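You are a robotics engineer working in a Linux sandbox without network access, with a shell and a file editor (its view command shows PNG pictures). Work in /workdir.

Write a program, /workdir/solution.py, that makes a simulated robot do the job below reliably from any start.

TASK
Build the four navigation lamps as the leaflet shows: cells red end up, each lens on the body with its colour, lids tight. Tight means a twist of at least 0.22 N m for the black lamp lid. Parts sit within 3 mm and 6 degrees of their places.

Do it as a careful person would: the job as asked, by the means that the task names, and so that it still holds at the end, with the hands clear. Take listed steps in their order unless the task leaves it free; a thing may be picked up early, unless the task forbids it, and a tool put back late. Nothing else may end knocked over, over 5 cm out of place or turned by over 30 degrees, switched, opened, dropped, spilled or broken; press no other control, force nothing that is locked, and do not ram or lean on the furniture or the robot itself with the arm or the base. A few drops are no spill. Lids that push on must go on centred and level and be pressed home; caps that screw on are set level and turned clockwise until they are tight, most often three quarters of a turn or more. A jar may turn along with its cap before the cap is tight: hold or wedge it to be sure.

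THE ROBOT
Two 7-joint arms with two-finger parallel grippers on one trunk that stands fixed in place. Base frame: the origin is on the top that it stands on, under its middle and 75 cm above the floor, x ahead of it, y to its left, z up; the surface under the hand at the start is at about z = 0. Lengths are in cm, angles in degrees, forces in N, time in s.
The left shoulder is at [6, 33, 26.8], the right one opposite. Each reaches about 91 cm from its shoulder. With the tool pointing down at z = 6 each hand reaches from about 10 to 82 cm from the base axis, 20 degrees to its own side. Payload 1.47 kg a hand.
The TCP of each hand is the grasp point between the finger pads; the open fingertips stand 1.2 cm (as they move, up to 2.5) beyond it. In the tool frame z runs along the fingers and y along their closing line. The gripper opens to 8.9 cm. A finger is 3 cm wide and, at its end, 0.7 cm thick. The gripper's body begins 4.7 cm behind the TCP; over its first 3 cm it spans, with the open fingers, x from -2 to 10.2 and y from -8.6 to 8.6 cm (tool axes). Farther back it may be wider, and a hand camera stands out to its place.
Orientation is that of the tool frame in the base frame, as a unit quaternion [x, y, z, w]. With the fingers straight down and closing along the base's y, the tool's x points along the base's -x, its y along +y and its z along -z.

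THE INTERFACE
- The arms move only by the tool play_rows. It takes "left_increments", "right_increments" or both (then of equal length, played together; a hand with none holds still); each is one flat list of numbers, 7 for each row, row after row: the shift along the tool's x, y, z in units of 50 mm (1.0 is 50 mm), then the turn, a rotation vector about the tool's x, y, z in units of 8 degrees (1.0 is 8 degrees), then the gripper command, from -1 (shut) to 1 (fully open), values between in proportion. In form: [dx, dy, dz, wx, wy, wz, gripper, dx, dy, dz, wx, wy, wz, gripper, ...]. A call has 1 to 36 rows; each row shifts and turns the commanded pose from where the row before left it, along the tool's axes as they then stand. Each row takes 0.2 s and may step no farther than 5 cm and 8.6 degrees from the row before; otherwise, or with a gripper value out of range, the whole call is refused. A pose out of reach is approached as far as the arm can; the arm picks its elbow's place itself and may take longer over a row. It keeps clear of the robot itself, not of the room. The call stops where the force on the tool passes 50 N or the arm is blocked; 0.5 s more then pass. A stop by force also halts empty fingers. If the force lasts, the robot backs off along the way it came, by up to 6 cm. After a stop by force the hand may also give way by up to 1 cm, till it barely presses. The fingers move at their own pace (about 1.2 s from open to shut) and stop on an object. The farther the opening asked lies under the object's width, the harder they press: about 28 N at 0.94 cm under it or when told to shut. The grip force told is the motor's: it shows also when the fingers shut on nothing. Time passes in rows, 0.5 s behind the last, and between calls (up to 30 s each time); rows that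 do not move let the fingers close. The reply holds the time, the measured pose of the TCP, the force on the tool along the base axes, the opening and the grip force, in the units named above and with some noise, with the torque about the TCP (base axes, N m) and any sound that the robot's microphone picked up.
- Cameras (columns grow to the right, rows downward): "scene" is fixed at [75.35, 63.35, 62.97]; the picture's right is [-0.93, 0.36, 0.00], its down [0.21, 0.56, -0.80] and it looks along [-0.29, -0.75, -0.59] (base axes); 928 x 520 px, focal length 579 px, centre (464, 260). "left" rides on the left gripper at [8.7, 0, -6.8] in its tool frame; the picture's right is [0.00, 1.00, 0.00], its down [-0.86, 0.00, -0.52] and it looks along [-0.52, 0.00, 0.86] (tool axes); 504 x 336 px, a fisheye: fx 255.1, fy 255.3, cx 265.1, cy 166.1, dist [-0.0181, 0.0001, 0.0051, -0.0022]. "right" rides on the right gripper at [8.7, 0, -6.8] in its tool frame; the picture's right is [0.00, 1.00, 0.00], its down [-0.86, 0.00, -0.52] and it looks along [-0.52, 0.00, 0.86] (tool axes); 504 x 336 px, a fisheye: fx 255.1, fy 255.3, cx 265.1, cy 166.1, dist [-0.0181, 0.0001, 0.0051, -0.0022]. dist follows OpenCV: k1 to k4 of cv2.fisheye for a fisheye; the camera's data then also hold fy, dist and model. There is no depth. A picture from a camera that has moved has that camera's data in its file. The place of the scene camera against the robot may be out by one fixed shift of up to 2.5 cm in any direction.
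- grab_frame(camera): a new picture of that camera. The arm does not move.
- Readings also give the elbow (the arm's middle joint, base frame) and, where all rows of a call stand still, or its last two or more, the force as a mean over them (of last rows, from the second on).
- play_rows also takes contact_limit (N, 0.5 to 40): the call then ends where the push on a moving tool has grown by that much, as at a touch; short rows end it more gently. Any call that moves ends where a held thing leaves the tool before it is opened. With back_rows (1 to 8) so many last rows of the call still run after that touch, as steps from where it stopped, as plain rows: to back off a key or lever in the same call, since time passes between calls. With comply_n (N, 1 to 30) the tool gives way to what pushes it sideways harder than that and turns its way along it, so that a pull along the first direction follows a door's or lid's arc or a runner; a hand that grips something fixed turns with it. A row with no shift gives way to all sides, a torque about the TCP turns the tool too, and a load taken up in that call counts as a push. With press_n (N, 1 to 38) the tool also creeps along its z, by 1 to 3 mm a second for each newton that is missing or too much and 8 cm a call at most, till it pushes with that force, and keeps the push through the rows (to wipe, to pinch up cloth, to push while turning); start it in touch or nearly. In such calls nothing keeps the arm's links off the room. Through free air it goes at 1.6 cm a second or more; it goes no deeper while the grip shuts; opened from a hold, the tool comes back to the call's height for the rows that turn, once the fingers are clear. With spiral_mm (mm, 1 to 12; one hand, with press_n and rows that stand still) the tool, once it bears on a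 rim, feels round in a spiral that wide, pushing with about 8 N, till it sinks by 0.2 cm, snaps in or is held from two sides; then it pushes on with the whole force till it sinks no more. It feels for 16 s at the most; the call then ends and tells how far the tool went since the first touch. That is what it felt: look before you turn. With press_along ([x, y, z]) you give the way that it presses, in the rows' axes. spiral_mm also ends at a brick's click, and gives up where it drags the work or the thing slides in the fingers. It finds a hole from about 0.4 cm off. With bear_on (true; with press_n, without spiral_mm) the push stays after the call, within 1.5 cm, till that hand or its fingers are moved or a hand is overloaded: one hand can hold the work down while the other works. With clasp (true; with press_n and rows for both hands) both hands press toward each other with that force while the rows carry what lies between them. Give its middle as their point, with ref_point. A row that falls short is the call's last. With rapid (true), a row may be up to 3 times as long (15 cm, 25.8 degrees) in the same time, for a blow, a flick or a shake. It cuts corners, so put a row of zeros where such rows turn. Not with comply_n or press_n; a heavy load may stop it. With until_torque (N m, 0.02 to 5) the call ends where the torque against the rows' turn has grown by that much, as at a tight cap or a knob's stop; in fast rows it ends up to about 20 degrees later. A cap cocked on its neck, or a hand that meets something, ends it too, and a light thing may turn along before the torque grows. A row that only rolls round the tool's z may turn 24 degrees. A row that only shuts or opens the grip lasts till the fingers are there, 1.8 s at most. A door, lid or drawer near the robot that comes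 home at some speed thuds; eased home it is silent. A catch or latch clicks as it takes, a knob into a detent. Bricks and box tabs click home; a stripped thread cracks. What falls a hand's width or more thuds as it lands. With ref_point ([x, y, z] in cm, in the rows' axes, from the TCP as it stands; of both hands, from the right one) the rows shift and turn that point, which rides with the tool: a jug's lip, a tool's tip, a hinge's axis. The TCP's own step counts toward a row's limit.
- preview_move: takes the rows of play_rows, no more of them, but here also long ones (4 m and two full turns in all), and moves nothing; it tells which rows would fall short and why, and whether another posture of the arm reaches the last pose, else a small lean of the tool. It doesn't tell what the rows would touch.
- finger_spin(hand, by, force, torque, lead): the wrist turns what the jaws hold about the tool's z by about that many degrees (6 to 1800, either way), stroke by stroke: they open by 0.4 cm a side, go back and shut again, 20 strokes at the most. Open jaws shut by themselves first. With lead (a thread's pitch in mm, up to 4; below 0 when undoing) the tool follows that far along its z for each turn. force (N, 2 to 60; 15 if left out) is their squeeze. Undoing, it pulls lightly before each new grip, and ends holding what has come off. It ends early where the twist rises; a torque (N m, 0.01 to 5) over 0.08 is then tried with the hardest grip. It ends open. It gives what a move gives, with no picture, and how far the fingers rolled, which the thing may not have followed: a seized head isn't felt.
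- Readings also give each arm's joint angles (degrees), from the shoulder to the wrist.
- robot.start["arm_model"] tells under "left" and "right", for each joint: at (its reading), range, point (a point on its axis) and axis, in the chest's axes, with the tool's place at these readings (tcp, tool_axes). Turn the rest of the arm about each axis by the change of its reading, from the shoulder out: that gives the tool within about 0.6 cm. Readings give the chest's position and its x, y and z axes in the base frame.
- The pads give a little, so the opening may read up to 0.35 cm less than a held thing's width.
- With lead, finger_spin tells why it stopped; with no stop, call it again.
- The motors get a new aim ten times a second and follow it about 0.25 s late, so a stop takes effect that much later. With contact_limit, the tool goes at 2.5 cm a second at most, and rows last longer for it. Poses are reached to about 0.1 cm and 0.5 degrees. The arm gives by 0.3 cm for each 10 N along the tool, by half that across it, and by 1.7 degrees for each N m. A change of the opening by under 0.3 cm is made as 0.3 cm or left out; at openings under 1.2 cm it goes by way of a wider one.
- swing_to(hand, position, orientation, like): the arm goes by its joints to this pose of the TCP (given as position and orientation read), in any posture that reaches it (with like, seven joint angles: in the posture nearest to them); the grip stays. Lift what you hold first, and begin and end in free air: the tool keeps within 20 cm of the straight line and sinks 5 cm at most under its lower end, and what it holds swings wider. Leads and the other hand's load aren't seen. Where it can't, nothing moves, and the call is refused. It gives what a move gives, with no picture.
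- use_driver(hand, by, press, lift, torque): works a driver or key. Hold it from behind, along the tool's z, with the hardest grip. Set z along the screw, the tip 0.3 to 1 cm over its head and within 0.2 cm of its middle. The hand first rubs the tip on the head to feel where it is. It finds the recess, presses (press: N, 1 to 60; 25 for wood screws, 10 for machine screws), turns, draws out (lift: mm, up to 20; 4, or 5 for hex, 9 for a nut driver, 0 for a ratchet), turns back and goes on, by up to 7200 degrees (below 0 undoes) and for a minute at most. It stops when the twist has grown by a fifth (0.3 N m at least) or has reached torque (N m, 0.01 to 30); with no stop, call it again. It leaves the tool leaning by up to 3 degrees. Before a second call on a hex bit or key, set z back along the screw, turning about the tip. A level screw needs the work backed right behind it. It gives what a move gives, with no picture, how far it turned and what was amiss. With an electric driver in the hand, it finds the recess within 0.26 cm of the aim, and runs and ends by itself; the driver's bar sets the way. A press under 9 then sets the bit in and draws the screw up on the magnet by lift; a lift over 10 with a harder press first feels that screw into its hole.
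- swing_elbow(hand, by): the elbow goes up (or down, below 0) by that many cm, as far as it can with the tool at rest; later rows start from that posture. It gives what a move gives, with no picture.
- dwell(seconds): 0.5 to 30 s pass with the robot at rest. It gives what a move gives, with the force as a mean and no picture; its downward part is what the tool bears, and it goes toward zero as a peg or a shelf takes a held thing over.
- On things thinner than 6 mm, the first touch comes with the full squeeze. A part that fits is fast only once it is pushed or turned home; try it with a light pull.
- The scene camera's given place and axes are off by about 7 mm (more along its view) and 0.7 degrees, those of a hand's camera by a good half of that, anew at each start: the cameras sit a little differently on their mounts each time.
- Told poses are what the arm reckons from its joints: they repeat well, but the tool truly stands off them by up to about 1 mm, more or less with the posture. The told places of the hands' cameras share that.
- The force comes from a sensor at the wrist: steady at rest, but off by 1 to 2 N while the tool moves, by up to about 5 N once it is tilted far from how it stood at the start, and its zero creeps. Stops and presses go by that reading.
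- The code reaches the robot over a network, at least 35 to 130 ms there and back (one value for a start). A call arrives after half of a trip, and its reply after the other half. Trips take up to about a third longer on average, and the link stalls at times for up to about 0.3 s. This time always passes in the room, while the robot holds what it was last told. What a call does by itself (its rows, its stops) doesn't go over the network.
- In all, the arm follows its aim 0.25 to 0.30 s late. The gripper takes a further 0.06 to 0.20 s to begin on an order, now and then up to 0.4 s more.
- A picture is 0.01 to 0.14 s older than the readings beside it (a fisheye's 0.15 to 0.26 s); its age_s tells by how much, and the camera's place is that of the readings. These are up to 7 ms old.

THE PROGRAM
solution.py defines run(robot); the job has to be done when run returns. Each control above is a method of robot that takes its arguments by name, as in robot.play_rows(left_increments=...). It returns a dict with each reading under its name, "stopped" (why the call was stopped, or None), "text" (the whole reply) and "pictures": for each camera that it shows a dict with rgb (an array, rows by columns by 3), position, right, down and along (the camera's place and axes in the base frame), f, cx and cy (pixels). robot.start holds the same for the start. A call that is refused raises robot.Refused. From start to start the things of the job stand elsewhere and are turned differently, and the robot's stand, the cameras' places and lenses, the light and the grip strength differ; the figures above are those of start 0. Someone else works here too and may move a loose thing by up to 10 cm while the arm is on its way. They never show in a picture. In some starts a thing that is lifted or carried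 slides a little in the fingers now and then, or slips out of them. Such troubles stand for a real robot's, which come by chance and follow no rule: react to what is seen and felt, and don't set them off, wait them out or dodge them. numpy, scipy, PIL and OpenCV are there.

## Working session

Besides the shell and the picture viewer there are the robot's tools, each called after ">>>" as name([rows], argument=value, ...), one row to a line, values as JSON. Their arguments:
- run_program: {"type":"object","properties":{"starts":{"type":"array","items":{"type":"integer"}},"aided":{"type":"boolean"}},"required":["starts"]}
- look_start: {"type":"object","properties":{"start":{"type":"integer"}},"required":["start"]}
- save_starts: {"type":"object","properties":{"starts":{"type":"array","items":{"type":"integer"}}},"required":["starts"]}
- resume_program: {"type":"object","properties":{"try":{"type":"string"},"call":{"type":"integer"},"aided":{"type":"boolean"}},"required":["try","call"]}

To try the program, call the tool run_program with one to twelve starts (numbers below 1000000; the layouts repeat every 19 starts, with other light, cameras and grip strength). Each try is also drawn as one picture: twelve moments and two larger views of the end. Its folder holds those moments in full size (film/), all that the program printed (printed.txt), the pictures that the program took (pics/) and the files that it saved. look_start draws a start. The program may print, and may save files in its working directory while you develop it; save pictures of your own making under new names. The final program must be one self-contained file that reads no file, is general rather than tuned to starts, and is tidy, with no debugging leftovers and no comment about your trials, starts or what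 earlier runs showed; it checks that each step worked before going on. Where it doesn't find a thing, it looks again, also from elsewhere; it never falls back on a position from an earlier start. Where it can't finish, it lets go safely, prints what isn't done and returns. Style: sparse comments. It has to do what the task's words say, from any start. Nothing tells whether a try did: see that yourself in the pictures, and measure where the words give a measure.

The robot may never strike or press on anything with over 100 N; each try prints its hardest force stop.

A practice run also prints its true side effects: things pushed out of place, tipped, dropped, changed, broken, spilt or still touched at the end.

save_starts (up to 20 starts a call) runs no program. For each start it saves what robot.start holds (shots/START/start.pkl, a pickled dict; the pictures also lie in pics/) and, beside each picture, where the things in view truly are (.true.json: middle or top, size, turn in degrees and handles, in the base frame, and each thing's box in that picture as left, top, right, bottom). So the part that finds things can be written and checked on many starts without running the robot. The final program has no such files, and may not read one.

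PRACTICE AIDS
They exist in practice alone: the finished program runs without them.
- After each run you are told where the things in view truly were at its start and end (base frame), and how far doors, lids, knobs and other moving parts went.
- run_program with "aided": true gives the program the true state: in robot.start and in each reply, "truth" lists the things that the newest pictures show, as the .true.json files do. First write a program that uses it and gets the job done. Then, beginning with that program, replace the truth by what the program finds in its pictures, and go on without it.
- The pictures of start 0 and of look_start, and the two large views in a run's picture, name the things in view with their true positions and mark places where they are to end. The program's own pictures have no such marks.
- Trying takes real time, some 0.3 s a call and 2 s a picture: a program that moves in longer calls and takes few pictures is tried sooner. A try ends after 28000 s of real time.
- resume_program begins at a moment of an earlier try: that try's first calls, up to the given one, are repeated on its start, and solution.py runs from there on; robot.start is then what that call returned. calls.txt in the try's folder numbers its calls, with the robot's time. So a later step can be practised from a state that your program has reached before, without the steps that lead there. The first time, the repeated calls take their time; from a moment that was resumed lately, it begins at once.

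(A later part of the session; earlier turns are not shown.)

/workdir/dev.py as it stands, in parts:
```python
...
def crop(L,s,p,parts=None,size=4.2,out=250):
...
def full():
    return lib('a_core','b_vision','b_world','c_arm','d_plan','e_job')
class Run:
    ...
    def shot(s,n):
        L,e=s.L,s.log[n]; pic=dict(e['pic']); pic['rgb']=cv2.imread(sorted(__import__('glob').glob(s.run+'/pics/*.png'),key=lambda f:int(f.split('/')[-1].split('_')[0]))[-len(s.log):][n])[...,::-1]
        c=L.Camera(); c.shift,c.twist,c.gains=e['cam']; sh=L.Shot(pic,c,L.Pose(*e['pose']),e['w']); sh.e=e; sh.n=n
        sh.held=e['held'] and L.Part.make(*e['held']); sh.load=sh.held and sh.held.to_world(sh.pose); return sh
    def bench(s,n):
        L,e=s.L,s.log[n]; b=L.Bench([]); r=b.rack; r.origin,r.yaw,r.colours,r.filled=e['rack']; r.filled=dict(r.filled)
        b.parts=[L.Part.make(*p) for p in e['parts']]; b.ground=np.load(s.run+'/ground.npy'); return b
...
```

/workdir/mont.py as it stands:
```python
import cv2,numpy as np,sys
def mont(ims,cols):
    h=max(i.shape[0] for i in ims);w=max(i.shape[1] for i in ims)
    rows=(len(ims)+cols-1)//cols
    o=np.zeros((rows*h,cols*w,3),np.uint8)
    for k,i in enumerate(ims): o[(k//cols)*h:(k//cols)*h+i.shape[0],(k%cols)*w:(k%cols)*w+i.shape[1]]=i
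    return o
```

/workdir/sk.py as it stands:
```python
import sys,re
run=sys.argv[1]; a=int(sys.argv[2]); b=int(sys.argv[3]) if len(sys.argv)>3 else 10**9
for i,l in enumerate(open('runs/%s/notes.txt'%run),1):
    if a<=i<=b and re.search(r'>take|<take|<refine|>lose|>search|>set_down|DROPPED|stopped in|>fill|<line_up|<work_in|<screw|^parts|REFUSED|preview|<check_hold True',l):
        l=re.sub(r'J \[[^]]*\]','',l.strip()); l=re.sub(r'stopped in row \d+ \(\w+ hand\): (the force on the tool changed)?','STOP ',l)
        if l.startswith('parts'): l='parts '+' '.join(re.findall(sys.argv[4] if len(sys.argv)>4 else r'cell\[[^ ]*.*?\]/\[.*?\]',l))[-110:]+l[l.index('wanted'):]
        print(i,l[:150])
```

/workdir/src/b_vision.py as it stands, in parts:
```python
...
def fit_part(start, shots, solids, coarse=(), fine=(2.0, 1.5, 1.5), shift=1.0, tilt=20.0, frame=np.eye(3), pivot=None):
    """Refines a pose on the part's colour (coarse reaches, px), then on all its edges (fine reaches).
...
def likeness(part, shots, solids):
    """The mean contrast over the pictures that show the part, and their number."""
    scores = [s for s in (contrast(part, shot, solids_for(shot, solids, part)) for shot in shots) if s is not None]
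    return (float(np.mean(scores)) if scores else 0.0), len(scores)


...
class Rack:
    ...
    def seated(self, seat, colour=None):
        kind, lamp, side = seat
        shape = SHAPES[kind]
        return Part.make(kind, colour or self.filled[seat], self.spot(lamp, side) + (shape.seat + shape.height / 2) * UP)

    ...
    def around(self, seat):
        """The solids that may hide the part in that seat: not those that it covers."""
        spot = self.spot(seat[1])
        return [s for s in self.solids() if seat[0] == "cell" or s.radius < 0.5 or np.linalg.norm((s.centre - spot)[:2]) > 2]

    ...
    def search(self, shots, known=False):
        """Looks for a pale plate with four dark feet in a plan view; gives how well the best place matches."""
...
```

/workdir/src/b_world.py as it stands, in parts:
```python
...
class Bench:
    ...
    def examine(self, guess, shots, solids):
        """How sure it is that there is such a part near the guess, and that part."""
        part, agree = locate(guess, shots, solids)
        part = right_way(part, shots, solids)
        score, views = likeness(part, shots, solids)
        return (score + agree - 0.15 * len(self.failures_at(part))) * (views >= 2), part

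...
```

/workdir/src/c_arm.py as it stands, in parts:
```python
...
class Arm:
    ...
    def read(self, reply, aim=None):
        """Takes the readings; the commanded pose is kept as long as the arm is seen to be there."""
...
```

```bash
cd /workdir && cat src/x_drop2.py && ls runs/030_start200 | head -20 && python sk.py 030_start200 1 700 | head -120
```

```text
import random
_lineup = Job.line_up
DROP = dict(rng=None, done=set(), n={}, fail=[])
def line_up(self, arm, seat):
    if DROP['rng'] is None:
        DROP['rng'] = random.Random(int(self.robot.start['pictures']['left']['rgb'].astype(int).sum()))
    rng = DROP['rng']
    yaw = next(seatings(self.bench, arm, seat), None)
    if seat not in DROP['done'] and yaw is not None:
        DROP['done'].add(seat)
        if rng.random() > (0.6 if seat[0] == 'cell' else 0.8): return _lineup(self, arm, seat)
        DROP['n'][seat[0]] = DROP['n'].get(seat[0], 0) + 1
        goal = cruising(holding(arm.held, seat_point(self.rack, seat), yaw), arm.held)
        poses = arm.path(self.route(arm, goal))
        k = len(poses) - 1 if rng.random() < 0.12 else rng.randint(1, max(len(poses) - 3, 1))
        rows = arm.rows(poses[:k + 1]); arm.opening = 2 * arm.held.radius + 1.0
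        rows += arm.rows((poses + poses[-1:] * 4)[k:k + 4])
        arm.play(rows[-36:]); arm.grip(0.0)
        note('>DROPPED', arm.held.kind, brief(arm.pose), 'seat', seat_point(self.rack, seat))
        self.still_held(arm)
        return None
    return _lineup(self, arm, seat)
Job.line_up = line_up
def build(self):
    self.survey()
    for kind in SHAPES:
        while seats := self.seats(kind):
            before = len(self.rack.filled)
            self.fill(seats[0])
            if seats[0] not in self.rack.filled and len(self.rack.filled) == before:
                left = [p for p in self.bench.parts if p.kind == kind and (kind != 'lens' or p.colour == self.rack.colours[seats[0][1]])]
                note('>FAILED', kind, brief(left)); DROP['fail'].append('%s@%d %s' % (kind, len(NOTES), brief(left[:1])))
                self.rack.filled[seats[0]] = self.rack.colours[seats[0][1]] if kind == 'lens' else dict(cell='blue', ring='white', lid='black')[kind]
                if kind == 'lens': self.rack.filled['lid', seats[0][1], 0] = 'black'
    print('drops', DROP['n'], 'failed', DROP['fail'])
Job.build = build
calls.txt
film
film.png
ground.npy
log.pkl
notes.txt
pics
printed.txt
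solution.py
72 parts 006, -0.022, 1.0] cell[54.99, -16.48, 3.31]/[0.01, 0.0, 1.0] cell[68.58, -16.01, 0.64]/[0.999, -0.045, -0.025]wanted []
73 >fill ((cell 2 1))
74 >take ((left cell[57.62, -7.72, 3.31]/[-0.006, -0.022, 1.0] P[57.59, -7.81, 7.3] y135 l1 3.16 0))
82 <refine cell[57.51, -7.71, 3.31]/[0.0, 0.0, 1.0]
88 <refine cell[57.53, -7.72, 3.39]/[-0.0, -0.0, 1.0]
91 <take True
95 >DROPPED cell P[60.39, 14.69, 18.91] y90 l0 seat [60.39 14.75  2.06]
97 >search_near (left [60.39, 14.69, 18.91])
106 parts 007, -0.029, 1.0] cell[54.99, -16.48, 3.31]/[0.01, 0.0, 1.0] cell[68.58, -16.01, 0.64]/[0.999, -0.045, -0.025]wanted [('cell', 'blue', 1)]
107 >take ((left cell[54.99, -16.48, 3.31]/[0.01, 0.0, 1.0] P[54.32, -15.77, 7.3] y135 l1 3.16 0))
115 <refine cell[54.98, -16.45, 3.5]/[-0.0, 0.0, 1.0]
121 <refine cell[54.97, -16.46, 3.5]/[-0.0, 0.0, 1.0]
124 <take True
133 <line_up 90.11
136 #90 l t168 P[60.4, 15.78, 13.36] y90 l1 err [0.05 0.01 0.92] w 1.44 F [0.1 0.  0.6]  STOP  by as much as was asked; the commanded pose now lies on the
143 #92 l t170 P[60.44, 15.77, 13.36] y90 l2 err [ 0.08 -0.01  0.94] w 1.44 F [0.1 0.1 0.4]  STOP  by as much as was asked; the commanded pose now lies on
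150 #94 l t171 P[60.48, 15.94, 13.33] y90 l2 err [0.13 0.02 0.88] w 1.44 F [-0.1  0.1  0.3]  STOP  by as much as was asked; the commanded pose now lies on
157 #96 l t172 P[60.39, 15.56, 13.35] y90 l2 err [ 0.03 -0.09  0.92] w 1.44 F [0.1 0.5 0.4]  STOP  by as much as was asked; the commanded pose now lies on
164 #98 l t174 P[60.36, 15.78, 13.35] y90 l2 err [ 0.14 -0.08  0.91] w 1.44 F [0.  0.1 0.3]  STOP  by as much as was asked; the commanded pose now lies on
171 #100 l t175 P[60.58, 15.68, 13.34] y90 l2 err [ 0.1  -0.01  0.9 ] w 1.44 F [ 0.  -0.2  0.6]  STOP  by as much as was asked; the commanded pose now lie
178 #102 l t177 P[60.28, 15.7, 13.33] y90 l2 err [ 0.07 -0.    0.9 ] w 1.44 F [0.  0.1 0.4]  STOP  by as much as was asked; the commanded pose now lies on
185 #104 l t178 P[60.6, 15.8, 13.35] y90 l2 err [ 0.14 -0.06  0.93] w 1.44 F [-0.1  0.1  0.9]  STOP  by as much as was asked; the commanded pose now lies 
192 #106 l t180 P[60.36, 16.05, 13.35] y90 l2 err [ 0.04 -0.01  0.92] w 1.44 F [0.1 0.  0.5]  STOP  by as much as was asked; the commanded pose now lies o
199 #108 l t181 P[60.38, 15.56, 13.32] y90 l3 err [0.03 0.04 0.86] w 1.44 F [-0.1  0.6  0.5]  STOP  by as much as was asked; the commanded pose now lies o
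206 #110 l t183 P[60.27, 15.86, 13.31] y90 l3 err [ 0.13 -0.13  0.88] w 1.44 F [0.1 0.1 0.3]  STOP  by as much as was asked; the commanded pose now lies o
213 #112 l t184 P[60.66, 15.6, 13.31] y90 l2 err [0.13 0.01 0.88] w 1.44 F [0.1 0.2 0.4]  STOP  by as much as was asked; the commanded pose now lies on th
220 #114 l t186 P[60.24, 15.58, 13.29] y90 l3 err [ 0.09 -0.02  0.87] w 1.44 F [-0.1  0.1  0.5]  STOP  by as much as was asked; the commanded pose now lie
227 #116 l t187 P[60.65, 15.98, 13.32] y90 l2 err [ 0.1  -0.03  0.91] w 1.44 F [-0.2  0.   0.4]  STOP  by as much as was asked; the commanded pose now lie
234 #118 l t189 P[60.16, 15.72, 13.32] y90 l3 err [ 0.1  -0.06  0.9 ] w 1.44 F [ 0.  -0.1  0. ]  STOP  by as much as was asked; the commanded pose now lie
241 #120 l t190 P[60.7, 15.78, 13.32] y90 l2 err [ 0.06 -0.02  0.9 ] w 1.44 F [-0.1  0.1  0.7]  STOP  by as much as was asked; the commanded pose now lies
248 <work_in False
249 >set_down (left (cell 2 1))
255 #126 l t199 P[67.11, 14.39, 6.33] y150 l2 err [ 0.12 -0.06  0.62] w 1.41 F [ 0.4 -0.1  0.7]  STOP  by as much as was asked; the commanded pose now lie
258 >take ((left cell[68.14, 13.98, 2.44]/[-0.001, -0.002, 1.0] P[68.13, 13.97, 6.43] y165 l0 3.16 0))
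266 <refine cell[68.02, 14.11, 2.43]/[-0.0, 0.0, 1.0]
272 <refine cell[68.02, 14.11, 2.45]/[0.0, 0.0, 1.0]
275 <take True
284 <line_up 90.14
287 #141 l t223 P[60.41, 14.73, 13.37] y90 l1 err [ 0.01 -0.06  0.85] w 1.44 F [0.2 0.2 0.6]  STOP  by as much as was asked; the commanded pose now lies o
294 #143 l t224 P[60.46, 14.66, 13.38] y90 l1 err [ 0.06 -0.11  0.86] w 1.44 F [0.1 0.2 0.6]  STOP  by as much as was asked; the commanded pose now lies o
301 #145 l t226 P[60.51, 14.91, 13.36] y90 l2 err [0.15 0.01 0.84] w 1.44 F [ 0.2  0.  -0.1]  STOP  by as much as was asked; the commanded pose now lies o
308 #147 l t227 P[60.46, 14.61, 13.38] y90 l2 err [0.09 0.01 0.87] w 1.41 F [0.  0.4 0.5]  STOP  by as much as was asked; the commanded pose now lies on t
315 #149 l t228 P[60.33, 14.76, 13.4] y90 l2 err [ 0.09 -0.08  0.89] w 1.41 F [0.1 0.2 0.5]  STOP  by as much as was asked; the commanded pose now lies on
322 #151 l t230 P[60.54, 14.69, 13.38] y90 l2 err [ 0.06 -0.01  0.85] w 1.41 F [0.1 0.3 0.3]  STOP  by as much as was asked; the commanded pose now lies o
329 #153 l t231 P[60.28, 14.66, 13.37] y90 l2 err [ 0.04 -0.02  0.84] w 1.41 F [0.1 0.2 0.5]  STOP  by as much as was asked; the commanded pose now lies o
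336 #155 l t233 P[60.66, 14.79, 13.37] y90 l2 err [ 0.18 -0.05  0.85] w 1.41 F [ 0.3  0.2 -0.1]  STOP  by as much as was asked; the commanded pose now lie
343 #157 l t234 P[60.39, 15.0, 13.38] y90 l2 err [ 0.02 -0.01  0.87] w 1.41 F [0.1 0.1 0.8]  STOP  by as much as was asked; the commanded pose now lies on
350 #159 l t236 P[60.38, 14.58, 13.37] y90 l2 err [0.01 0.12 0.82] w 1.41 F [0.1 2.4 0.7]  STOP  by as much as was asked; the commanded pose now lies on t
357 #161 l t237 P[60.18, 14.72, 13.37] y90 l2 err [ 0.04 -0.24  0.86] w 1.41 F [ 0.2 -0.1  0.4]  STOP  by as much as was asked; the commanded pose now lie
364 #163 l t239 P[60.66, 14.55, 13.36] y90 l1 err [ 0.09 -0.04  0.84] w 1.41 F [0.2 0.1 0.4]  STOP  by as much as was asked; the commanded pose now lies o
371 #165 l t240 P[60.25, 14.59, 13.35] y90 l1 err [0.09 0.01 0.83] w 1.41 F [0.1 0.4 0.4]  STOP  by as much as was asked; the commanded pose now lies on t
378 #167 l t242 P[60.64, 14.93, 13.39] y90 l1 err [ 0.06 -0.05  0.89] w 1.41 F [0.1 0.  0.8]  STOP  by as much as was asked; the commanded pose now lies o
385 #169 l t244 P[60.1, 14.77, 13.36] y91 l2 err [0.02 0.   0.84] w 1.41 F [0.1 0.1 0.5]  STOP  by as much as was asked; the commanded pose now lies on th
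392 #171 l t245 P[60.68, 14.75, 13.36] y90 l2 err [ 0.03 -0.01  0.85] w 1.41 F [0.1 0.2 0.6]  STOP  by as much as was asked; the commanded pose now lies o
399 <work_in False
400 >set_down (left (cell 2 1))
406 #177 l t254 P[67.85, 13.93, 6.39] y150 l1 err [-0.07 -0.06  0.6 ] w 1.41 F [ 0.5 -0.1  0.6]  STOP  by as much as was asked; the commanded pose now lie
409 >take ((left cell[67.94, 13.98, 2.45]/[0.008, 0.003, 1.0] P[67.97, 13.99, 6.43] y165 l0 3.16 0))
417 <refine cell[67.89, 14.05, 2.37]/[0.0, 0.0, 1.0]
423 <refine cell[67.9, 14.03, 2.44]/[0.0, 0.0, 1.0]
426 <take True
435 <line_up 90.16
438 #192 l t278 P[60.41, 14.67, 13.29] y90 l0 err [ 0.04 -0.12  0.89] w 1.41 F [0.3 0.  0.3]  STOP  by as much as was asked; the commanded pose now lies o
445 #194 l t279 P[60.5, 14.69, 13.31] y90 l1 err [ 0.1  -0.09  0.88] w 1.41 F [0.1 0.1 0.6]  STOP  by as much as was asked; the commanded pose now lies on
452 #196 l t281 P[60.52, 14.92, 13.32] y90 l1 err [0.1  0.01 0.91] w 1.41 F [0.2 0.  0. ]  STOP  by as much as was asked; the commanded pose now lies on t
459 #198 l t282 P[60.51, 14.59, 13.3] y90 l1 err [ 0.13 -0.    0.86] w 1.41 F [0.2 0.6 0.5]  STOP  by as much as was asked; the commanded pose now lies on
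466 #200 l t284 P[60.32, 14.78, 13.28] y90 l1 err [ 0.04 -0.07  0.85] w 1.41 F [0.5 0.1 0.5]  STOP  by as much as was asked; the commanded pose now lies o
473 #202 l t285 P[60.56, 14.69, 13.3] y90 l1 err [ 0.08 -0.02  0.9 ] w 1.41 F [0.2 0.1 0.4]  STOP  by as much as was asked; the commanded pose now lies on
480 #204 l t287 P[60.27, 14.7, 13.28] y90 l2 err [0.02 0.01 0.85] w 1.41 F [0.4 0.1 0.3]  STOP  by as much as was asked; the commanded pose now lies on th
487 #206 l t288 P[60.57, 14.81, 13.31] y90 l1 err [ 0.07 -0.03  0.89] w 1.41 F [0.3 0.  0.5]  STOP  by as much as was asked; the commanded pose now lies o
494 #208 l t289 P[60.34, 15.11, 13.28] y90 l2 err [-0.02  0.06  0.86] w 1.41 F [0.2 0.2 0.4]  STOP  by as much as was asked; the commanded pose now lies o
501 #210 l t291 P[60.43, 14.56, 13.3] y90 l2 err [0.06 0.09 0.88] w 1.41 F [0.7 2.3 0.6]  STOP  by as much as was asked; the commanded pose now lies on th
508 #212 l t292 P[60.18, 14.64, 13.29] y90 l2 err [ 0.01 -0.32  0.86] w 1.41 F [0. 0. 0.]  STOP  by as much as was asked; the commanded pose now lies on t
515 #214 l t294 P[60.63, 14.65, 13.29] y90 l2 err [0.   0.04 0.87] w 1.41 F [0.1 0.1 0.5]  STOP  by as much as was asked; the commanded pose now lies on t
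522 #216 l t295 P[60.31, 14.59, 13.29] y91 l2 err [0.14 0.   0.89] w 1.41 F [0.4 0.2 0.5]  STOP  by as much as was asked; the commanded pose now lies on t
529 #218 l t297 P[60.71, 14.99, 13.32] y90 l2 err [0.11 0.   0.91] w 1.41 F [0.1 0.1 0.7]  STOP  by as much as was asked; the commanded pose now lies on t
536 #220 l t298 P[60.05, 14.66, 13.3] y90 l2 err [-0.02 -0.11  0.87] w 1.41 F [0.2 0.  0.7]  STOP  by as much as was asked; the commanded pose now lies on
543 #222 l t300 P[60.73, 14.85, 13.31] y90 l2 err [0.07 0.04 0.9 ] w 1.41 F [-0.6  0.3  1.2]  STOP  by as much as was asked; the commanded pose now lies o
550 <work_in False
551 >set_down (left (cell 2 1))
557 #228 l t308 P[67.89, 13.9, 6.31] y150 l2 err [ 0.02 -0.06  0.59] w 1.41 F [ 0.5 -0.2  0.8]  STOP  by as much as was asked; the commanded pose now lies
560 >take ((left cell[68.02, 14.0, 2.44]/[0.004, -0.006, 1.0] P[68.04, 13.98, 6.43] y165 l0 3.16 0))
568 <refine cell[67.99, 14.04, 2.41]/[0.0, 0.0, 1.0]
574 <refine cell[68.0, 14.04, 2.42]/[-0.0, 0.0, 1.0]
577 <take True
586 <line_up 90.16
589 #243 l t332 P[60.44, 14.72, 13.37] y90 l1 err [ 0.07 -0.03  0.91] w 1.41 F [ 0.3 -0.1  0.3]  STOP  by as much as was asked; the commanded pose now lie
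596 #245 l t334 P[60.37, 14.73, 13.37] y90 l1 err [-0.05 -0.03  0.88] w 1.41 F [0.4 0.1 0.6]  STOP  by as much as was asked; the commanded pose now lies o
603 #247 l t335 P[60.46, 14.89, 13.36] y90 l1 err [0.04 0.02 0.87] w 1.41 F [0.1 0.1 0.8]  STOP  by as much as was asked; the commanded pose now lies on t
610 #249 l t337 P[60.46, 14.56, 13.36] y90 l1 err [ 0.08 -0.05  0.85] w 1.41 F [0.  0.4 0.7]  STOP  by as much as was asked; the commanded pose now lies o
617 #251 l t338 P[60.39, 14.78, 13.36] y90 l1 err [ 0.11 -0.03  0.87] w 1.41 F [0.2 0.  0.7]  STOP  by as much as was asked; the commanded pose now lies o
624 #253 l t340 P[60.57, 14.61, 13.35] y90 l1 err [ 0.09 -0.05  0.86] w 1.41 F [0.1 0.  0.7]  STOP  by as much as was asked; the commanded pose now lies o
631 #255 l t341 P[60.36, 14.69, 13.37] y90 l2 err [0.09 0.02 0.88] w 1.41 F [0.2 0.  0.8]  STOP  by as much as was asked; the commanded pose now lies on t
638 #257 l t342 P[60.61, 14.74, 13.35] y90 l2 err [ 0.1  -0.07  0.86] w 1.41 F [0.3 0.1 0.6]  STOP  by as much as was asked; the commanded pose now lies o
645 #259 l t344 P[60.41, 14.95, 13.34] y90 l2 err [ 0.05 -0.05  0.87] w 1.41 F [0.1 0.  0.6]  STOP  by as much as was asked; the commanded pose now lies o
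652 #261 l t345 P[60.36, 14.53, 13.35] y90 l2 err [-0.01  0.08  0.87] w 1.41 F [-0.5  1.6  0.7]  STOP  by as much as was asked; the commanded pose now lie
659 #263 l t347 P[60.21, 14.78, 13.35] y90 l3 err [ 0.06 -0.17  0.89] w 1.41 F [0.4 0.1 0.5]  STOP  by as much as was asked; the commanded pose now lies o
666 #265 l t348 P[60.7, 14.52, 13.35] y90 l2 err [ 0.16 -0.02  0.88] w 1.41 F [ 0.  -0.1  0.9]  STOP  by as much as was asked; the commanded pose now lies
673 #267 l t350 P[60.22, 14.54, 13.36] y90 l3 err [0.06 0.02 0.9 ] w 1.41 F [0.2 0.1 0.7]  STOP  by as much as was asked; the commanded pose now lies on t
680 #269 l t351 P[60.66, 14.9, 13.36] y90 l2 err [ 0.11 -0.04  0.9 ] w 1.41 F [0.2 0.  0.4]  STOP  by as much as was asked; the commanded pose now lies on
687 #271 l t353 P[60.18, 14.67, 13.34] y90 l2 err [ 0.1  -0.08  0.87] w 1.41 F [ 0.3 -0.1  0.5]  STOP  by as much as was asked; the commanded pose now lie
694 #273 l t354 P[60.67, 14.79, 13.34] y90 l2 err [0.02 0.03 0.89] w 1.41 F [ 0.2 -0.1  0.6]  STOP  by as much as was asked; the commanded pose now lies o
```

```bash
cd /workdir && cat miss2_t.py && cat dev.py | head -90 && sed -n 95,106p runs/030_start200/notes.txt | cut -c1-200
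```

```text
import sys,re; from dev import *
L=full(); np.set_printoptions(precision=2,suppress=True,linewidth=150)
def shots_in(R,a,b):
    T=open(R.run+'/notes.txt').read().split('\n')[a-1:b]; return [int(m.group(1)) for l in T for m in [re.search(r'#\d+ shot(\d+)',l)] if m]
def probe(run,a,b,kind,colour,at):
    R=Run(L,run); ns=shots_in(R,a,b); shots=[R.shot(n) for n in ns]; B=R.bench(ns[-1]); at=np.array(at)
    B.parts=[p for p in B.parts if np.linalg.norm(p.centre-at)>1.5]
    print(run,ns); ex=B.examine
    def examine(g,sh,so):
        s,p=ex(g,sh,so)
        if np.linalg.norm(g.centre-at)<5: print('  guess',g.centre,g.axis,len(sh),'->',p.centre,p.axis,'%.2f'%s,L.likeness(p,sh,so),[o.radius for o in so if L.overlap(p,o)])
        return s,p
    B.examine=examine; n=len(B.parts)
    for odd in (False,True): B.spot_parts(shots,kind,colour,1,odd,np.linalg.norm(L.GRID[...,:2]-at[:2],axis=-1)<24)
    print('  found',[p.centre for p in B.parts[n:]])
if __name__=='__main__':
    probe('029_start200',502,509,'cell','blue',(50.6,-8.8,1.6))
    probe('029_start200',510,549,'cell','blue',(50.6,-8.8,1.6))
    probe('029_start214',417,429,'cell','blue',(54.1,8.7,1.9))
    probe('029_start214',374,416,'cell','blue',(54.1,8.7,1.9))
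import numpy as np, cv2, pickle
from scipy.spatial.transform import Rotation as Rot
from mont import mont
class V:
    def __init__(s,pic,cal=np.zeros(6)):
        s.rgb=pic['rgb']; s.p0=np.array(pic['position'],float)
        R=np.c_[pic['right'],pic['down'],pic['along']]; u,_,vt=np.linalg.svd(R); s.R0=u@vt
        s.f=np.array([pic['f'],pic.get('fy',pic['f'])]); s.c=np.array([pic['cx'],pic['cy']]); s.k=pic.get('dist'); s.set(cal)
    def set(s,cal):
        s.p=s.p0+s.R0@cal[:3]; s.R=s.R0@Rot.from_rotvec(cal[3:6]).as_matrix()
    def proj(s,P):
        q=(P-s.p)@s.R
        if s.k is None: return q[...,:2]/q[...,2:]*s.f+s.c
        r=np.hypot(q[...,0],q[...,1])+1e-12; t=np.arctan2(r,q[...,2]); t2=t*t; k=s.k
        d=t*(1+t2*(k[0]+t2*(k[1]+t2*(k[2]+t2*k[3]))))
        return q[...,:2]*(d/r)[...,None]*s.f+s.c
    def ortho(s,x0,x1,y0,y1,z,res=20):
        X,Y=np.meshgrid(np.arange(x0,x1,1/res),np.arange(y0,y1,1/res),indexing='ij')
        uv=s.proj(np.stack([X,Y,np.full_like(X,z)],-1)).astype(np.float32)
        return cv2.remap(s.rgb,uv[...,0],uv[...,1],cv2.INTER_CUBIC)
def load(run,cam=None):
    return [(t,c,r['pictures'][c]) for t,c,r in pickle.load(open(run+'/log.pkl','rb')) if cam in (None,c)]
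from scipy.optimize import least_squares
from scipy.ndimage import gaussian_filter1d
def samp(img,uv):
    sh=uv.shape[:-1]; uv=uv.reshape(-1,1,2).astype(np.float32)
    from scipy.ndimage import map_coordinates
    return map_coordinates(img,[uv[:,0,1],uv[:,0,0]],order=1,mode='nearest').reshape(sh)
def edge(v,img,P,T,O,reach,sign):
    uv=v.proj(P); t=v.proj(P+.01*T)-uv; n=np.c_[t[:,1],-t[:,0]]; n/=np.linalg.norm(n,axis=1)[:,None]+1e-12
    n*=np.sign(((v.proj(P+.01*O)-uv)*n).sum(1))[:,None]
    s=np.arange(-reach-2,reach+2.01,.25)
    pr=samp(img,uv[:,None]+s[None,:,None]*n[:,None]); g=gaussian_filter1d(pr,2.5,axis=1,order=1)*4
    g=np.abs(g) if sign==0 else g*sign
    k=8+np.argmax(g[:,8:-8],1); i=np.arange(len(k))
    a,b,c=g[i,k-1],g[i,k],g[i,k+1]; ok=(b>a)&(b>c)
    d=s[k]+.25*np.clip(.5*(a-c)/(a-2*b+c-1e-9),-1,1)
    ok&=(uv[:,0]>30)&(uv[:,0]<498)&(uv[:,1]>4)&(uv[:,1]<210)
    return uv+d[:,None]*n,n,b*ok
def circ(c,r,n=24):
    a=np.arange(n)*2*np.pi/n; o=np.c_[np.cos(a),np.sin(a),0*a]
    return c+r*o,np.c_[-o[:,1],o[:,0],0*a],o
def lib(*files):
    import types,sys
    m=types.ModuleType('L'); sys.modules['L']=m
    exec(compile(''.join(open('src/'+f+'.py').read() for f in files),'lib','exec'),m.__dict__); return m
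def shots_from(L,run,cam,camera,tags=None,w=8.9):
    Rc=np.c_[[0,1,0],[-.8562,0,-.5168],[-.5168,0,.8562]]; o=[]
    for t,c,p in load(run,cam):
        if tags is None or t in tags:
            v=V(p); R=v.R0@Rc.T; s=L.Shot(p,camera,(v.p0-R@[8.65,0,-6.75],R),w); s.tag=t; o.append(s)
    return o
def survey(L,run):
    log=pickle.load(open(run+'/log.pkl','rb')); cams={'left':L.Camera(),'right':L.Camera()}; out={'left':[],'right':[]}
    for e in log:
        s=L.Shot(e['pic'],cams[e['side']],e['pose'],e['w']); s.tag=e['tag']; s.truth=e.get('truth'); out[e['side']].append(s)
    return out
def draw(L,s,parts=(),scale=1,col=(0,255,255)):
    im=cv2.resize(np.ascontiguousarray(s.raw[...,::-1]).astype(np.uint8),None,fx=scale,fy=scale,interpolation=cv2.INTER_CUBIC)
    for p in parts:
        ln=L.outline(p,s.eye)
        for u,v in (s.project(ln[0])+.5)*scale-.5:
            if 0<=u<im.shape[1] and 0<=v<im.shape[0]: im[int(round(v))%im.shape[0],int(round(u))%im.shape[1]]=col
    return im
def calibrated(L,run):
    S=survey(L,run); racks={}
    for side,sh in S.items():
        r=L.Rack(); r.search([s for s in sh if s.tag=='survey']); R=[s for s in sh if s.tag=='rack']
        r.balance(R); r.fit(R+[sh[5]],(8,6,4,3,2,1.5,1.5),True); r.read_colours(R); racks[side]=r
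    return S,racks
def crop(L,s,p,parts=None,size=4.2,out=250):
    c=s.project(p.centre); h=size*s.focal[0]/np.linalg.norm(p.centre-s.eye); k=out/(2*h)
    M=np.array([[k,0,out/2-k*c[0]],[0,k,out/2-k*c[1]]])
    im=cv2.warpAffine(np.ascontiguousarray(s.raw[...,::-1]).astype(np.uint8),M,(out,out),flags=cv2.INTER_CUBIC)
    im=(255*(im/255.)**.75).astype(np.uint8)
    for q in ([p] if parts is None else parts):
        for u in s.project(L.outline(q,s.eye)[0]):
            u=M@np.r_[u,1]; cv2.circle(im,(int(u[0]*8),int(u[1]*8)),6,(255,0,255) if q.colour!='red' else (0,255,0),-1,cv2.LINE_AA,3)
    return im
def cached(L,run):
    S=survey(L,run); c=pickle.load(open(run+'/cal.pkl','rb')); racks={}
    for k in S:
        C=S[k][0].camera; r=racks[k]=L.Rack(); C.shift,C.twist,C.gains,r.origin,r.yaw,r.colours=c[k]
    return S,racks
def full():
    return lib('a_core','b_vision','b_world','c_arm','d_plan','e_job')
class Run:
    def __init__(s,L,run):
        s.L,s.run=L,run if '/' in run else 'runs/'+run; s.log=pickle.load(open(s.run+'/log.pkl','rb'))
    def shot(s,n):
>DROPPED cell P[60.39, 14.69, 18.91] y90 l0 seat [60.39 14.75  2.06]
  #71 l t137 P[60.39, 14.69, 18.92] y90 l0 err [0. 0. 0.] w 0.00 F [0.  0.  0.2] J [16, 22, 2, 94, -1, 63, -70]  
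  >search_near (left [60.39, 14.69, 18.91])
   #72 l t139 P[59.13, 13.18, 21.98] y51 l0 err [-0.01  0.05 -0.02] w 8.83 F [0.1 0.  0.1] J [13, 19, 8, 94, -3, 66, -106]  
   #73 shot25
   #74 l t143 P[62.27, 14.03, 21.99] y161 l0 err [-0.02 -0.02 -0.01] w 8.83 F [ 0.  -0.1  0.1] J [25, 24, -8, 85, 3, 69, -2]  
   #75 shot26
   #76 l t147 P[60.37, 16.73, 21.97] y-89 l0 err [ 0.03  0.04 -0.03] w 8.83 F [0.1 0.  0. ] J [36, 20, -22, 93, 8, 67, 102]  
   #77 shot27
   >find_rack (left (shot25 shot26 shot27))
    rack [55.42  7.51  0.05] 90.15 0.87
parts (red lens[42.89, 34.98, 3.19]/[0.007, 0.012, 1.0] green lens[54.37, 26.42, 3.3]/[-0.006, 0.004, 1.0] yellow lens[51.36, 34.98, 3.18]/[0.001, 0.002, 1.0] white lens[42.87, 26.2, 3.32]/[-0.0, 0.00
```

```bash
cd /workdir && cat src/z_dev.py && python sk.py 030_start212 1 2700 | grep -v STOP | head -70
```

```text
import pickle, time, traceback
LOG, NOTES = [], []
def note(*a):
    NOTES.append(' '.join(np.array2string(x, precision=2, suppress_small=True) if isinstance(x, np.ndarray) else ('%.2f' % x if isinstance(x, (float, np.floating)) else str(x)) for x in a))
Part.name = property(lambda p: p.colour + ' lens' if p.kind == 'lens' else p.kind)
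def brief(x):
    if isinstance(x, Part): return '%s%s/%s' % (x.name, np.round(x.centre, 2).tolist(), np.round(x.axis, 3).tolist())
    if isinstance(x, Arm): return x.side
    if isinstance(x, Pose): return 'P%s y%.0f l%.0f' % (np.round(x.at, 2).tolist(), swing_and_yaw(x.axes)[1], angle(x.axes[:, 2], -UP))
    if isinstance(x, Shot): return 'shot%d' % x.n
    if isinstance(x, (list, tuple)): return '(' + ' '.join(brief(y) for y in x) + ')'
    if isinstance(x, (float, np.floating)): return '%.2f' % x
    if isinstance(x, np.ndarray): return str(np.round(x, 2).tolist())
    return str(x)
FITS = []; CALLS = [0]; DEPTH = [0]; PHASE = ['']
def traced(cls, name):
    f = getattr(cls, name)
    def g(self, *a, **k):
        note(' ' * DEPTH[0] + '>' + name, brief(a)); DEPTH[0] += 1; old = PHASE[0]; PHASE[0] = name
        try: r = f(self, *a, **k)
        finally: DEPTH[0] -= 1; PHASE[0] = old
        if r is not None: note(' ' * DEPTH[0] + '<' + name, brief(r))
        if name in ('confirm', 'check_hold') and FITS:
            b = max(FITS, key=lambda f: f[1]); note(' ' * DEPTH[0] + ' fits', name, brief(FITS[0]), 'best', brief(b), 'n', len(FITS), 'held', brief(a[0].held), 'filled', len(self.rack.filled)); FITS.clear()
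        if name in ('survey', 'search_near', 'search_all'): note('parts', brief(self.bench.parts), 'wanted', self.bench.wanted())
        return r
    setattr(cls, name, g)
for n in 'survey search_near search_all find_rack refine take lose check_hold set_down line_up work_in push_home insert screw confirm fill'.split():
    if hasattr(Job, n): traced(Job, n)
_fit = fit_part
def fit_part(part, shots, *a, **k):
    r = _fit(part, shots, *a, **k)
    if PHASE[0] == 'refine': note(' ' * DEPTH[0] + 'fit', brief(r[0]), r[1])
    if PHASE[0] in ('check_hold', 'confirm'): FITS.append(r)
    return r
_rfit = Rack.fit
def rfit(self, *a, **k):
    r = _rfit(self, *a, **k); note(' ' * DEPTH[0] + 'rack', self.origin, self.yaw, r); return r
Rack.fit = rfit
_read = Arm.read
def read(self, reply, aim=None):
    r = _read(self, reply, aim)
    note(' ' * DEPTH[0] + '#%d' % CALLS[0], self.side[0], 't%.0f' % reply['time_s'], brief(self.pose), 'err', None if aim is None else self.pose.at - aim.at, 'w', self.width, 'F', self.force, 'J', [int(j) for j in self.joints], self.stopped or '',
         [l for l in reply['text'].split('\n') if l and not l.startswith(('left', 'right', 'chest', 'time', 'stopped', 'truth'))] or '')
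    return r
Arm.read = read
_look = Arm.look
def look(self):
    s = _look(self); s.n = len(LOG); c = self.camera; job = JOB[0]
    pic = dict(rgb=s.raw.astype(np.uint8), position=s.told, right=s.told_axes[:, 0], down=s.told_axes[:, 1], along=s.told_axes[:, 2], f=s.focal[0], fy=s.focal[1], cx=s.middle[0], cy=s.middle[1], dist=s.dist[:4][::-1])
    pic['rgb'] = CALLS[0]
    tup = lambda p: p and (p.kind, p.colour, p.centre.copy(), p.axis.copy())
    LOG.append(dict(side=self.side, tag=PHASE[0], pic=pic, pose=tuple(self.pose), w=self.width, truth=TRUTH[0], cam=(c.shift, c.twist, c.gains), held=tup(self.held),
                    rack=(job.rack.origin, job.rack.yaw, list(job.rack.colours), dict(job.rack.filled)), parts=[tup(p) for p in job.bench.parts]))
    note(' ' * DEPTH[0] + '#%d' % CALLS[0], 'shot%d' % s.n)
    return s
Arm.look = look
JOB, TRUTH = [None], [None]
_init = Job.__init__
def init(self, robot): JOB[0] = self; _init(self, robot)
Job.__init__ = init
class Counting:
    def __init__(s, r): s.r = r; s.start = r.start; s.Refused = r.Refused
    def __getattr__(s, n):
        f = getattr(s.r, n)
        def g(**k):
            CALLS[0] += 1
            try: r = f(**k)
            except s.Refused as e: note('REFUSED', n, e); raise
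            if n == 'swing_to': note('SWING', np.array(k['like']))
            if n == 'grab_frame': TRUTH[0] = r.get('truth')
            if n == 'preview_move' and 'every row is in reach' not in r: note('preview', r['text'][:200])
            return r
        return g
_run = run
def run(robot):
    try: _run(Counting(robot))
    except Exception: traceback.print_exc(); note(traceback.format_exc())
    open('notes.txt', 'w').write('\n'.join(NOTES) + '\n'); pickle.dump(LOG, open('log.pkl', 'wb')); np.save('ground.npy', JOB[0].bench.ground)
    T = '\n'.join(NOTES)
    print('filled', len(JOB[0].rack.filled), {n: T.count('>' + n) for n in 'take search_near search_all find_rack lose set_down push_home'.split()}, 'slid', T.count('<check_hold True'), 'left', T.count('left the tool'), 'swings', T.count('SWING'), 'cpu %.0f' % time.process_time())
80 parts 1, -0.002, 1.0] cell[49.93, -36.46, 3.24]/[-0.01, -0.003, 1.0] cell[54.97, -21.38, 3.25]/[-0.014, -0.028, 1.0]wanted []
81 >fill ((cell 2 1))
88 >take ((right cell[49.93, -31.45, 3.25]/[-0.01, 0.003, 1.0] P[49.89, -31.44, 7.23] y180 l1 3.16 0))
96 <refine cell[49.91, -31.46, 3.26]/[-0.0, 0.0, 1.0]
102 <refine cell[49.92, -31.46, 3.34]/[-0.0, 0.0, 1.0]
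105 <take True
109 >DROPPED cell P[53.62, -13.01, 18.85] y-136 l0 seat [57.42  5.41  1.92]
111 >search_near (right [53.62, -13.01, 18.85])
120 parts  -0.003, 1.0] cell[54.97, -21.38, 3.25]/[-0.014, -0.028, 1.0] cell[52.46, -15.8, 1.21]/[-0.026, 0.972, -0.233]wanted []
121 >take ((right cell[49.95, -21.43, 3.25]/[-0.011, -0.009, 1.0] P[49.91, -21.46, 7.24] y-165 l1 3.16 0))
129 <refine cell[49.93, -21.46, 3.33]/[0.0, -0.0, 1.0]
135 <refine cell[49.93, -21.46, 3.32]/[-0.0, -0.0, 1.0]
138 <take True
147 <line_up 268.18
152 <work_in True
159 >fill ((cell 2 -1))
160 >take ((right cell[54.93, -36.45, 3.25]/[-0.011, -0.002, 1.0] P[54.88, -36.46, 7.23] y180 l1 3.16 0))
168 <refine cell[54.92, -36.48, 3.22]/[-0.0, 0.0, 1.0]
174 <refine cell[54.95, -36.45, 3.36]/[-0.0, 0.0, 1.0]
177 <take True
181 >DROPPED cell P[57.38, 3.04, 18.6] y-91 l0 seat [57.35  2.96  2.  ]
183 >search_near (right [57.38, 3.04, 18.6])
192 parts , -0.028, 1.0] cell[52.46, -15.8, 1.21]/[-0.026, 0.972, -0.233] cell[53.67, 0.72, 1.72]/[-0.956, 0.292, 0.007]wanted []
193 >take ((right cell[54.94, -31.44, 3.25]/[-0.017, -0.005, 1.0] P[54.88, -31.46, 7.24] y180 l1 3.16 0))
201 <refine cell[54.92, -31.48, 3.27]/[-0.0, -0.0, 1.0]
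207 <refine cell[54.93, -31.48, 3.33]/[-0.0, -0.0, 1.0]
210 <take True
219 <line_up 268.19
224 <work_in True
231 >fill ((cell 0 1))
232 >take ((right cell[49.93, -36.46, 3.24]/[-0.01, -0.003, 1.0] P[49.89, -36.48, 7.22] y180 l1 3.16 0))
240 <refine cell[49.93, -36.45, 3.24]/[-0.0, 0.0, 1.0]
246 <refine cell[49.94, -36.46, 3.35]/[-0.0, 0.0, 1.0]
249 <take True
258 <line_up 268.20
263 <work_in True
270 >fill ((cell 3 1))
271 >take ((right cell[49.93, -26.44, 3.29]/[-0.0, 0.006, 1.0] P[49.93, -26.42, 7.28] y-165 l0 3.16 0))
279 <refine cell[49.91, -26.45, 3.28]/[-0.0, 0.0, 1.0]
285 <refine cell[49.92, -26.46, 3.35]/[-0.0, 0.0, 1.0]
288 <take True
292 >DROPPED cell P[47.38, 5.61, 18.89] y-92 l0 seat [47.43  5.6   1.97]
294 >search_near (right [47.38, 5.61, 18.89])
303 parts , 0.972, -0.233] cell[53.67, 0.72, 1.72]/[-0.956, 0.292, 0.007] cell[47.92, -1.26, 3.53]/[-0.003, -0.005, 1.0]wanted []
304 >take ((right cell[54.94, -26.49, 3.27]/[-0.005, 0.011, 1.0] P[54.93, -26.44, 7.25] y180 l1 3.16 0))
312 <refine cell[54.94, -26.47, 3.34]/[-0.0, 0.0, 1.0]
318 <refine cell[54.95, -26.46, 3.36]/[-0.0, 0.0, 1.0]
321 <take True
330 <line_up 268.25
335 <work_in True
342 >fill ((cell 0 -1))
343 >take ((right cell[54.97, -21.38, 3.25]/[-0.014, -0.028, 1.0] P[54.92, -21.49, 7.23] y-165 l2 3.16 0))
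351 <refine cell[54.91, -21.46, 3.27]/[-0.0, -0.0, 1.0]
357 <refine cell[54.92, -21.46, 3.33]/[-0.0, 0.0, 1.0]
360 <take True
364 >DROPPED cell P[57.0, -8.99, 18.93] y-92 l0 seat [56.95 -9.04  2.01]
366 >search_near (right [57.0, -8.99, 18.93])
375 parts 6, 0.292, 0.007] cell[47.92, -1.26, 3.53]/[-0.003, -0.005, 1.0] cell[55.63, -14.15, 0.51]/[1.0, -0.021, 0.007]wanted []
376 >take ((right cell[47.92, -1.26, 3.53]/[-0.003, -0.005, 1.0] P[47.9, -1.28, 7.52] y-105 l0 3.16 0))
379 >search_near (right [55.63, -14.15, 0.51])
388 parts 0.292, 0.007] cell[47.92, -1.26, 3.53]/[-0.003, -0.005, 1.0] cell[55.62, -13.98, 0.63]/[0.998, -0.046, -0.031]wanted []
389 <take False
390 >take ((right cell[47.92, -1.26, 3.53]/[-0.003, -0.005, 1.0] P[47.9, -1.28, 7.52] y-105 l0 3.16 0))
398 <refine cell[47.92, -1.24, 3.64]/[0.0, -0.0, 1.0]
404 <refine cell[47.92, -1.24, 3.7]/[-0.0, 0.0, 1.0]
407 <take True
416 <line_up 268.27
421 <work_in True
433 >search_near (right [56.96, -9.05, 4.42])
442 parts .972, -0.233] cell[53.67, 0.72, 1.72]/[-0.956, 0.292, 0.007] cell[55.62, -13.98, 0.63]/[0.998, -0.046, -0.031]wanted [('cell', 'blue', 1)]
```

```bash
cd /workdir && sed -n 90,120p dev.py; sed -n 416,470p runs/030_start212/notes.txt | cut -c1-220 | sed 's/J \[[^]]*\]//'
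```

```text
    def shot(s,n):
        L,e=s.L,s.log[n]; pic=dict(e['pic']); pic['rgb']=cv2.imread(sorted(__import__('glob').glob(s.run+'/pics/*.png'),key=lambda f:int(f.split('/')[-1].split('_')[0]))[-len(s.log):][n])[...,::-1]
        c=L.Camera(); c.shift,c.twist,c.gains=e['cam']; sh=L.Shot(pic,c,L.Pose(*e['pose']),e['w']); sh.e=e; sh.n=n
        sh.held=e['held'] and L.Part.make(*e['held']); sh.load=sh.held and sh.held.to_world(sh.pose); return sh
    def bench(s,n):
        L,e=s.L,s.log[n]; b=L.Bench([]); r=b.rack; r.origin,r.yaw,r.colours,r.filled=e['rack']; r.filled=dict(r.filled)
        b.parts=[L.Part.make(*p) for p in e['parts']]; b.ground=np.load(s.run+'/ground.npy'); return b
    def img(s,n):
        return np.ascontiguousarray(s.shot(n).raw[...,::-1]).astype(np.uint8)
def tile(ims,cols,name='/tmp/t.png'):
    h=max(i.shape[0] for i in ims); w=max(i.shape[1] for i in ims); rows=(len(ims)+cols-1)//cols; o=np.zeros((rows*h,cols*w,3),np.uint8)
    for k,i in enumerate(ims): o[k//cols*h:k//cols*h+i.shape[0],k%cols*w:k%cols*w+i.shape[1]]=i
    cv2.imwrite(name,o)
def label(im,t):
    cv2.putText(im,str(t),(4,14),0,.5,(0,255,255),1,cv2.LINE_AA); return im
  <line_up 268.27
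  >work_in (right (cell 0 -1) 268.27)
   >push_home (right P[57.04, -8.99, 8.3] y-92 l1)
    #230 r t413 P[57.09, -8.89, 12.4] y-92 l1 err [ 0.05  0.1  -0.  ] w 1.41 F [-0.4  0.  -0.4]   
    #231 r t417 P[57.06, -8.99, 8.37] y-92 l1 err [0.06 0.09 0.27] w 1.41 F [0.2 0.1 0.5]  stopped in row 13 (right hand): the force on the tool changed by as much as was asked; the comma
  <work_in True
  #232 r t418 P[57.05, -8.99, 8.37] y-92 l1 err [-0.01  0.    0.  ] w 2.58 F [-0.1 -0.1  0.1]   
  #233 r t420 P[57.05, -8.95, 12.37] y-92 l1 err [-0.01  0.04  0.  ] w 2.58 F [ 0.  -0.3 -0.2]   
  >confirm (right (cell 0 -1) cell[56.98, -9.06, 4.46]/[-0.001, 0.0, 1.0])
   #234 shot74
   rack [52.2  -1.72 -0.01] 88.31 0.86
   #235 r t422 P[56.95, -8.95, 15.13] y-85 l0 err [-0.03  0.09  0.03] w 2.58 F [-0.3 -0.2 -0.2]   
   #236 shot75
   rack [52.18 -1.72 -0.03] 88.28 0.85
   #237 r t427 P[56.94, -9.03, 15.09] y135 l0 err [-0.03  0.02 -0.01] w 2.58 F [-0.2  0.1 -0.1]   
   #238 shot76
   rack [52.18 -1.72 -0.02] 88.27 0.85
   >search_near (right [56.96, -9.05, 4.42])
    #239 r t429 P[57.13, -10.98, 22.02] y95 l0 err [-0.01  0.06  0.02] w 8.85 F [-0.4  0.  -0.3]   
    #240 shot77
    #241 r t434 P[58.8, -8.08, 22.01] y-155 l0 err [0.03 0.11 0.01] w 8.85 F [-0.3 -0.7  0.1]   
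    #242 shot78
    #243 r t438 P[55.62, -7.55, 22.01] y-45 l0 err [0.07 0.09 0.01] w 8.85 F [-0.2 -0.3 -0.1]   
    #244 shot79
    >find_rack (right (shot77 shot78 shot79))
     rack [52.16 -1.72 -0.04] 88.21 0.83
parts (red lens[25.14, 25.53, 2.34]/[0.005, 0.003, 1.0] green lens[46.41, 16.29, 3.16]/[0.004, -0.004, 1.0] yellow lens[46.36, 25.05, 3.21]/[-0.004, -0.004, 1.0] white lens[37.9, 16.27, 3.25]/[0.007, -0.002, 1.0] lid[54.
   fits confirm (cell[56.99, -9.04, 4.46]/[0.003, 0.0, 1.0] 0.00) best (cell[56.76, -9.7, 4.92]/[0.149, 0.218, 0.965] 0.56) n 11 held None filled 4
 >take ((right cell[53.67, 0.72, 1.72]/[-0.956, 0.292, 0.007] P[51.45, 1.4, 4.07] y-17 l16 3.16 0))
  #246 r t443 P[53.7, 0.76, 15.11] y-95 l0 err [0.03 0.04 0.01] w 3.19 F [-0.4 -0.2  0. ]   
  #247 shot80
  #248 r t447 P[51.42, 1.48, 8.2] y-17 l15 err [-0.03  0.08 -0.03] w 3.19 F [-0.4 -0.1  0.2]   
  #249 shot81
  >refine (cell[53.67, 0.72, 1.72]/[-0.956, 0.292, 0.007] (shot80 shot81))
   fit cell[53.72, 0.74, 1.89]/[-0.955, 0.295, 0.028] 0.92
  <refine cell[53.72, 0.74, 1.89]/[-0.955, 0.295, 0.028]
  #250 r t450 P[51.68, 1.49, 4.32] y-17 l14 err [0.14 0.08 0.03] w 3.19 F [ 2.  -0.6  2. ]   
  #251 shot82
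  >refine (cell[53.72, 0.74, 1.89]/[-0.955, 0.295, 0.028] (shot80 shot81 shot82))
   fit cell[53.72, 0.74, 1.9]/[-0.955, 0.297, 0.024] 0.93
  <refine cell[53.72, 0.74, 1.9]/[-0.955, 0.297, 0.024]
  #252 r t452 P[51.66, 1.47, 4.27] y-18 l14 err [ 0.12  0.06 -0.02] w 1.41 F [ 2.9 -0.2  1.1]   
  #253 r t453 P[51.58, 1.35, 4.32] y-18 l14 err [ 0.04 -0.06 -2.47] w 1.41 F [ 0.7 -1.4 -0.3]  stopped in row 3 (right hand): the force on the tool changed by as much as was asked; the 
  #254 r t454 P[51.67, 1.58, 4.37] y-18 l14 err [0.01 0.11 0.1 ] w 1.41 F [ 0.8 -1.5  1. ]   
  #255 r t455 P[51.69, 1.58, 4.38] y-18 l14 err [0.03 0.11 0.11] w 3.08 F [ 1.7 -0.9  0.7]   
  #256 r t456 P[51.38, 1.6, 8.28] y-17 l16 err [-0.07  0.2   0.05] w 3.08 F [-0.3 -0.2 -0.1]   
  >lose ((right cell[53.72, 0.74, 1.9]/[-0.955, 0.297, 0.024] P[51.45, 1.4, 4.07] y-17 l16 3.16 0))
   >search_near (right [53.72, 0.74, 1.9])
    #257 r t458 P[51.88, 2.08, 22.09] y-35 l1 err [-0.19  0.2   0.09] w 8.89 F [-0.2  0.  -0.2]   
    #258 shot83
    #259 r t463 P[55.2, 2.12, 22.15] y-144 l0 err [-0.15  0.23  0.15] w 8.89 F [-0.5 -0.3 -0.1]   
    #260 shot84
    #261 r t467 P[54.23, -1.24, 21.98] y105 l0 err [-0.01 -0.05 -0.02] w 8.89 F [-0.1 -0.2 -0.2]   
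    #262 shot85
    >find_rack (right (shot83 shot84 shot85))
```

```bash
cd /workdir && cat > t1.py <<'E'
from dev import *
import sys
L=full(); np.set_printoptions(precision=2,suppress=True,linewidth=150)
R=Run(L,'030_start200'); shots=[R.shot(n) for n in (25,26,27)]; B=R.bench(27)
seat=('cell',2,1); home=B.rack.seated(seat,'blue'); so=B.rack.around(seat)
print(home.centre)
print(B.examine(home,shots,so), L.likeness(home,shots,so), L.fit_part(home,shots,so,(3,2,1.5),(),(0.05,0.05,0.2),2.0)[1])
ims=[crop(L,s,home,[]) for s in shots]
R=Run(L,'030_start212'); T=open(R.run+'/notes.txt').read().split('\n')[420:442]
import re
ns=[int(m.group(1)) for l in T for m in [re.search(r'#\d+ shot(\d+)',l)] if m]; print(ns)
shots=[R.shot(n) for n in ns]; B=R.bench(ns[-1]); seat=('cell',0,-1); home=B.rack.seated(seat,'blue'); so=B.rack.around(seat)
ims+=[crop(L,s,home,[home]) for s in shots[:5]]
cv2.imwrite('v/a.png',np.vstack([np.hstack(ims[:4]),np.hstack(ims[4:8])]))
E
python t1.py
```

```text
[60.39 14.75  4.5 ]
(0.8750353702134633, Part(centre=array([60.41, 15.52,  4.72]), axis=array([-0.  , -0.35,  0.94]), radius=0.68, height=4.88, kind='cell', colour='blue')) (0.0, 0) 0.42857142857142855
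[74, 75, 76, 77, 78, 79]
```

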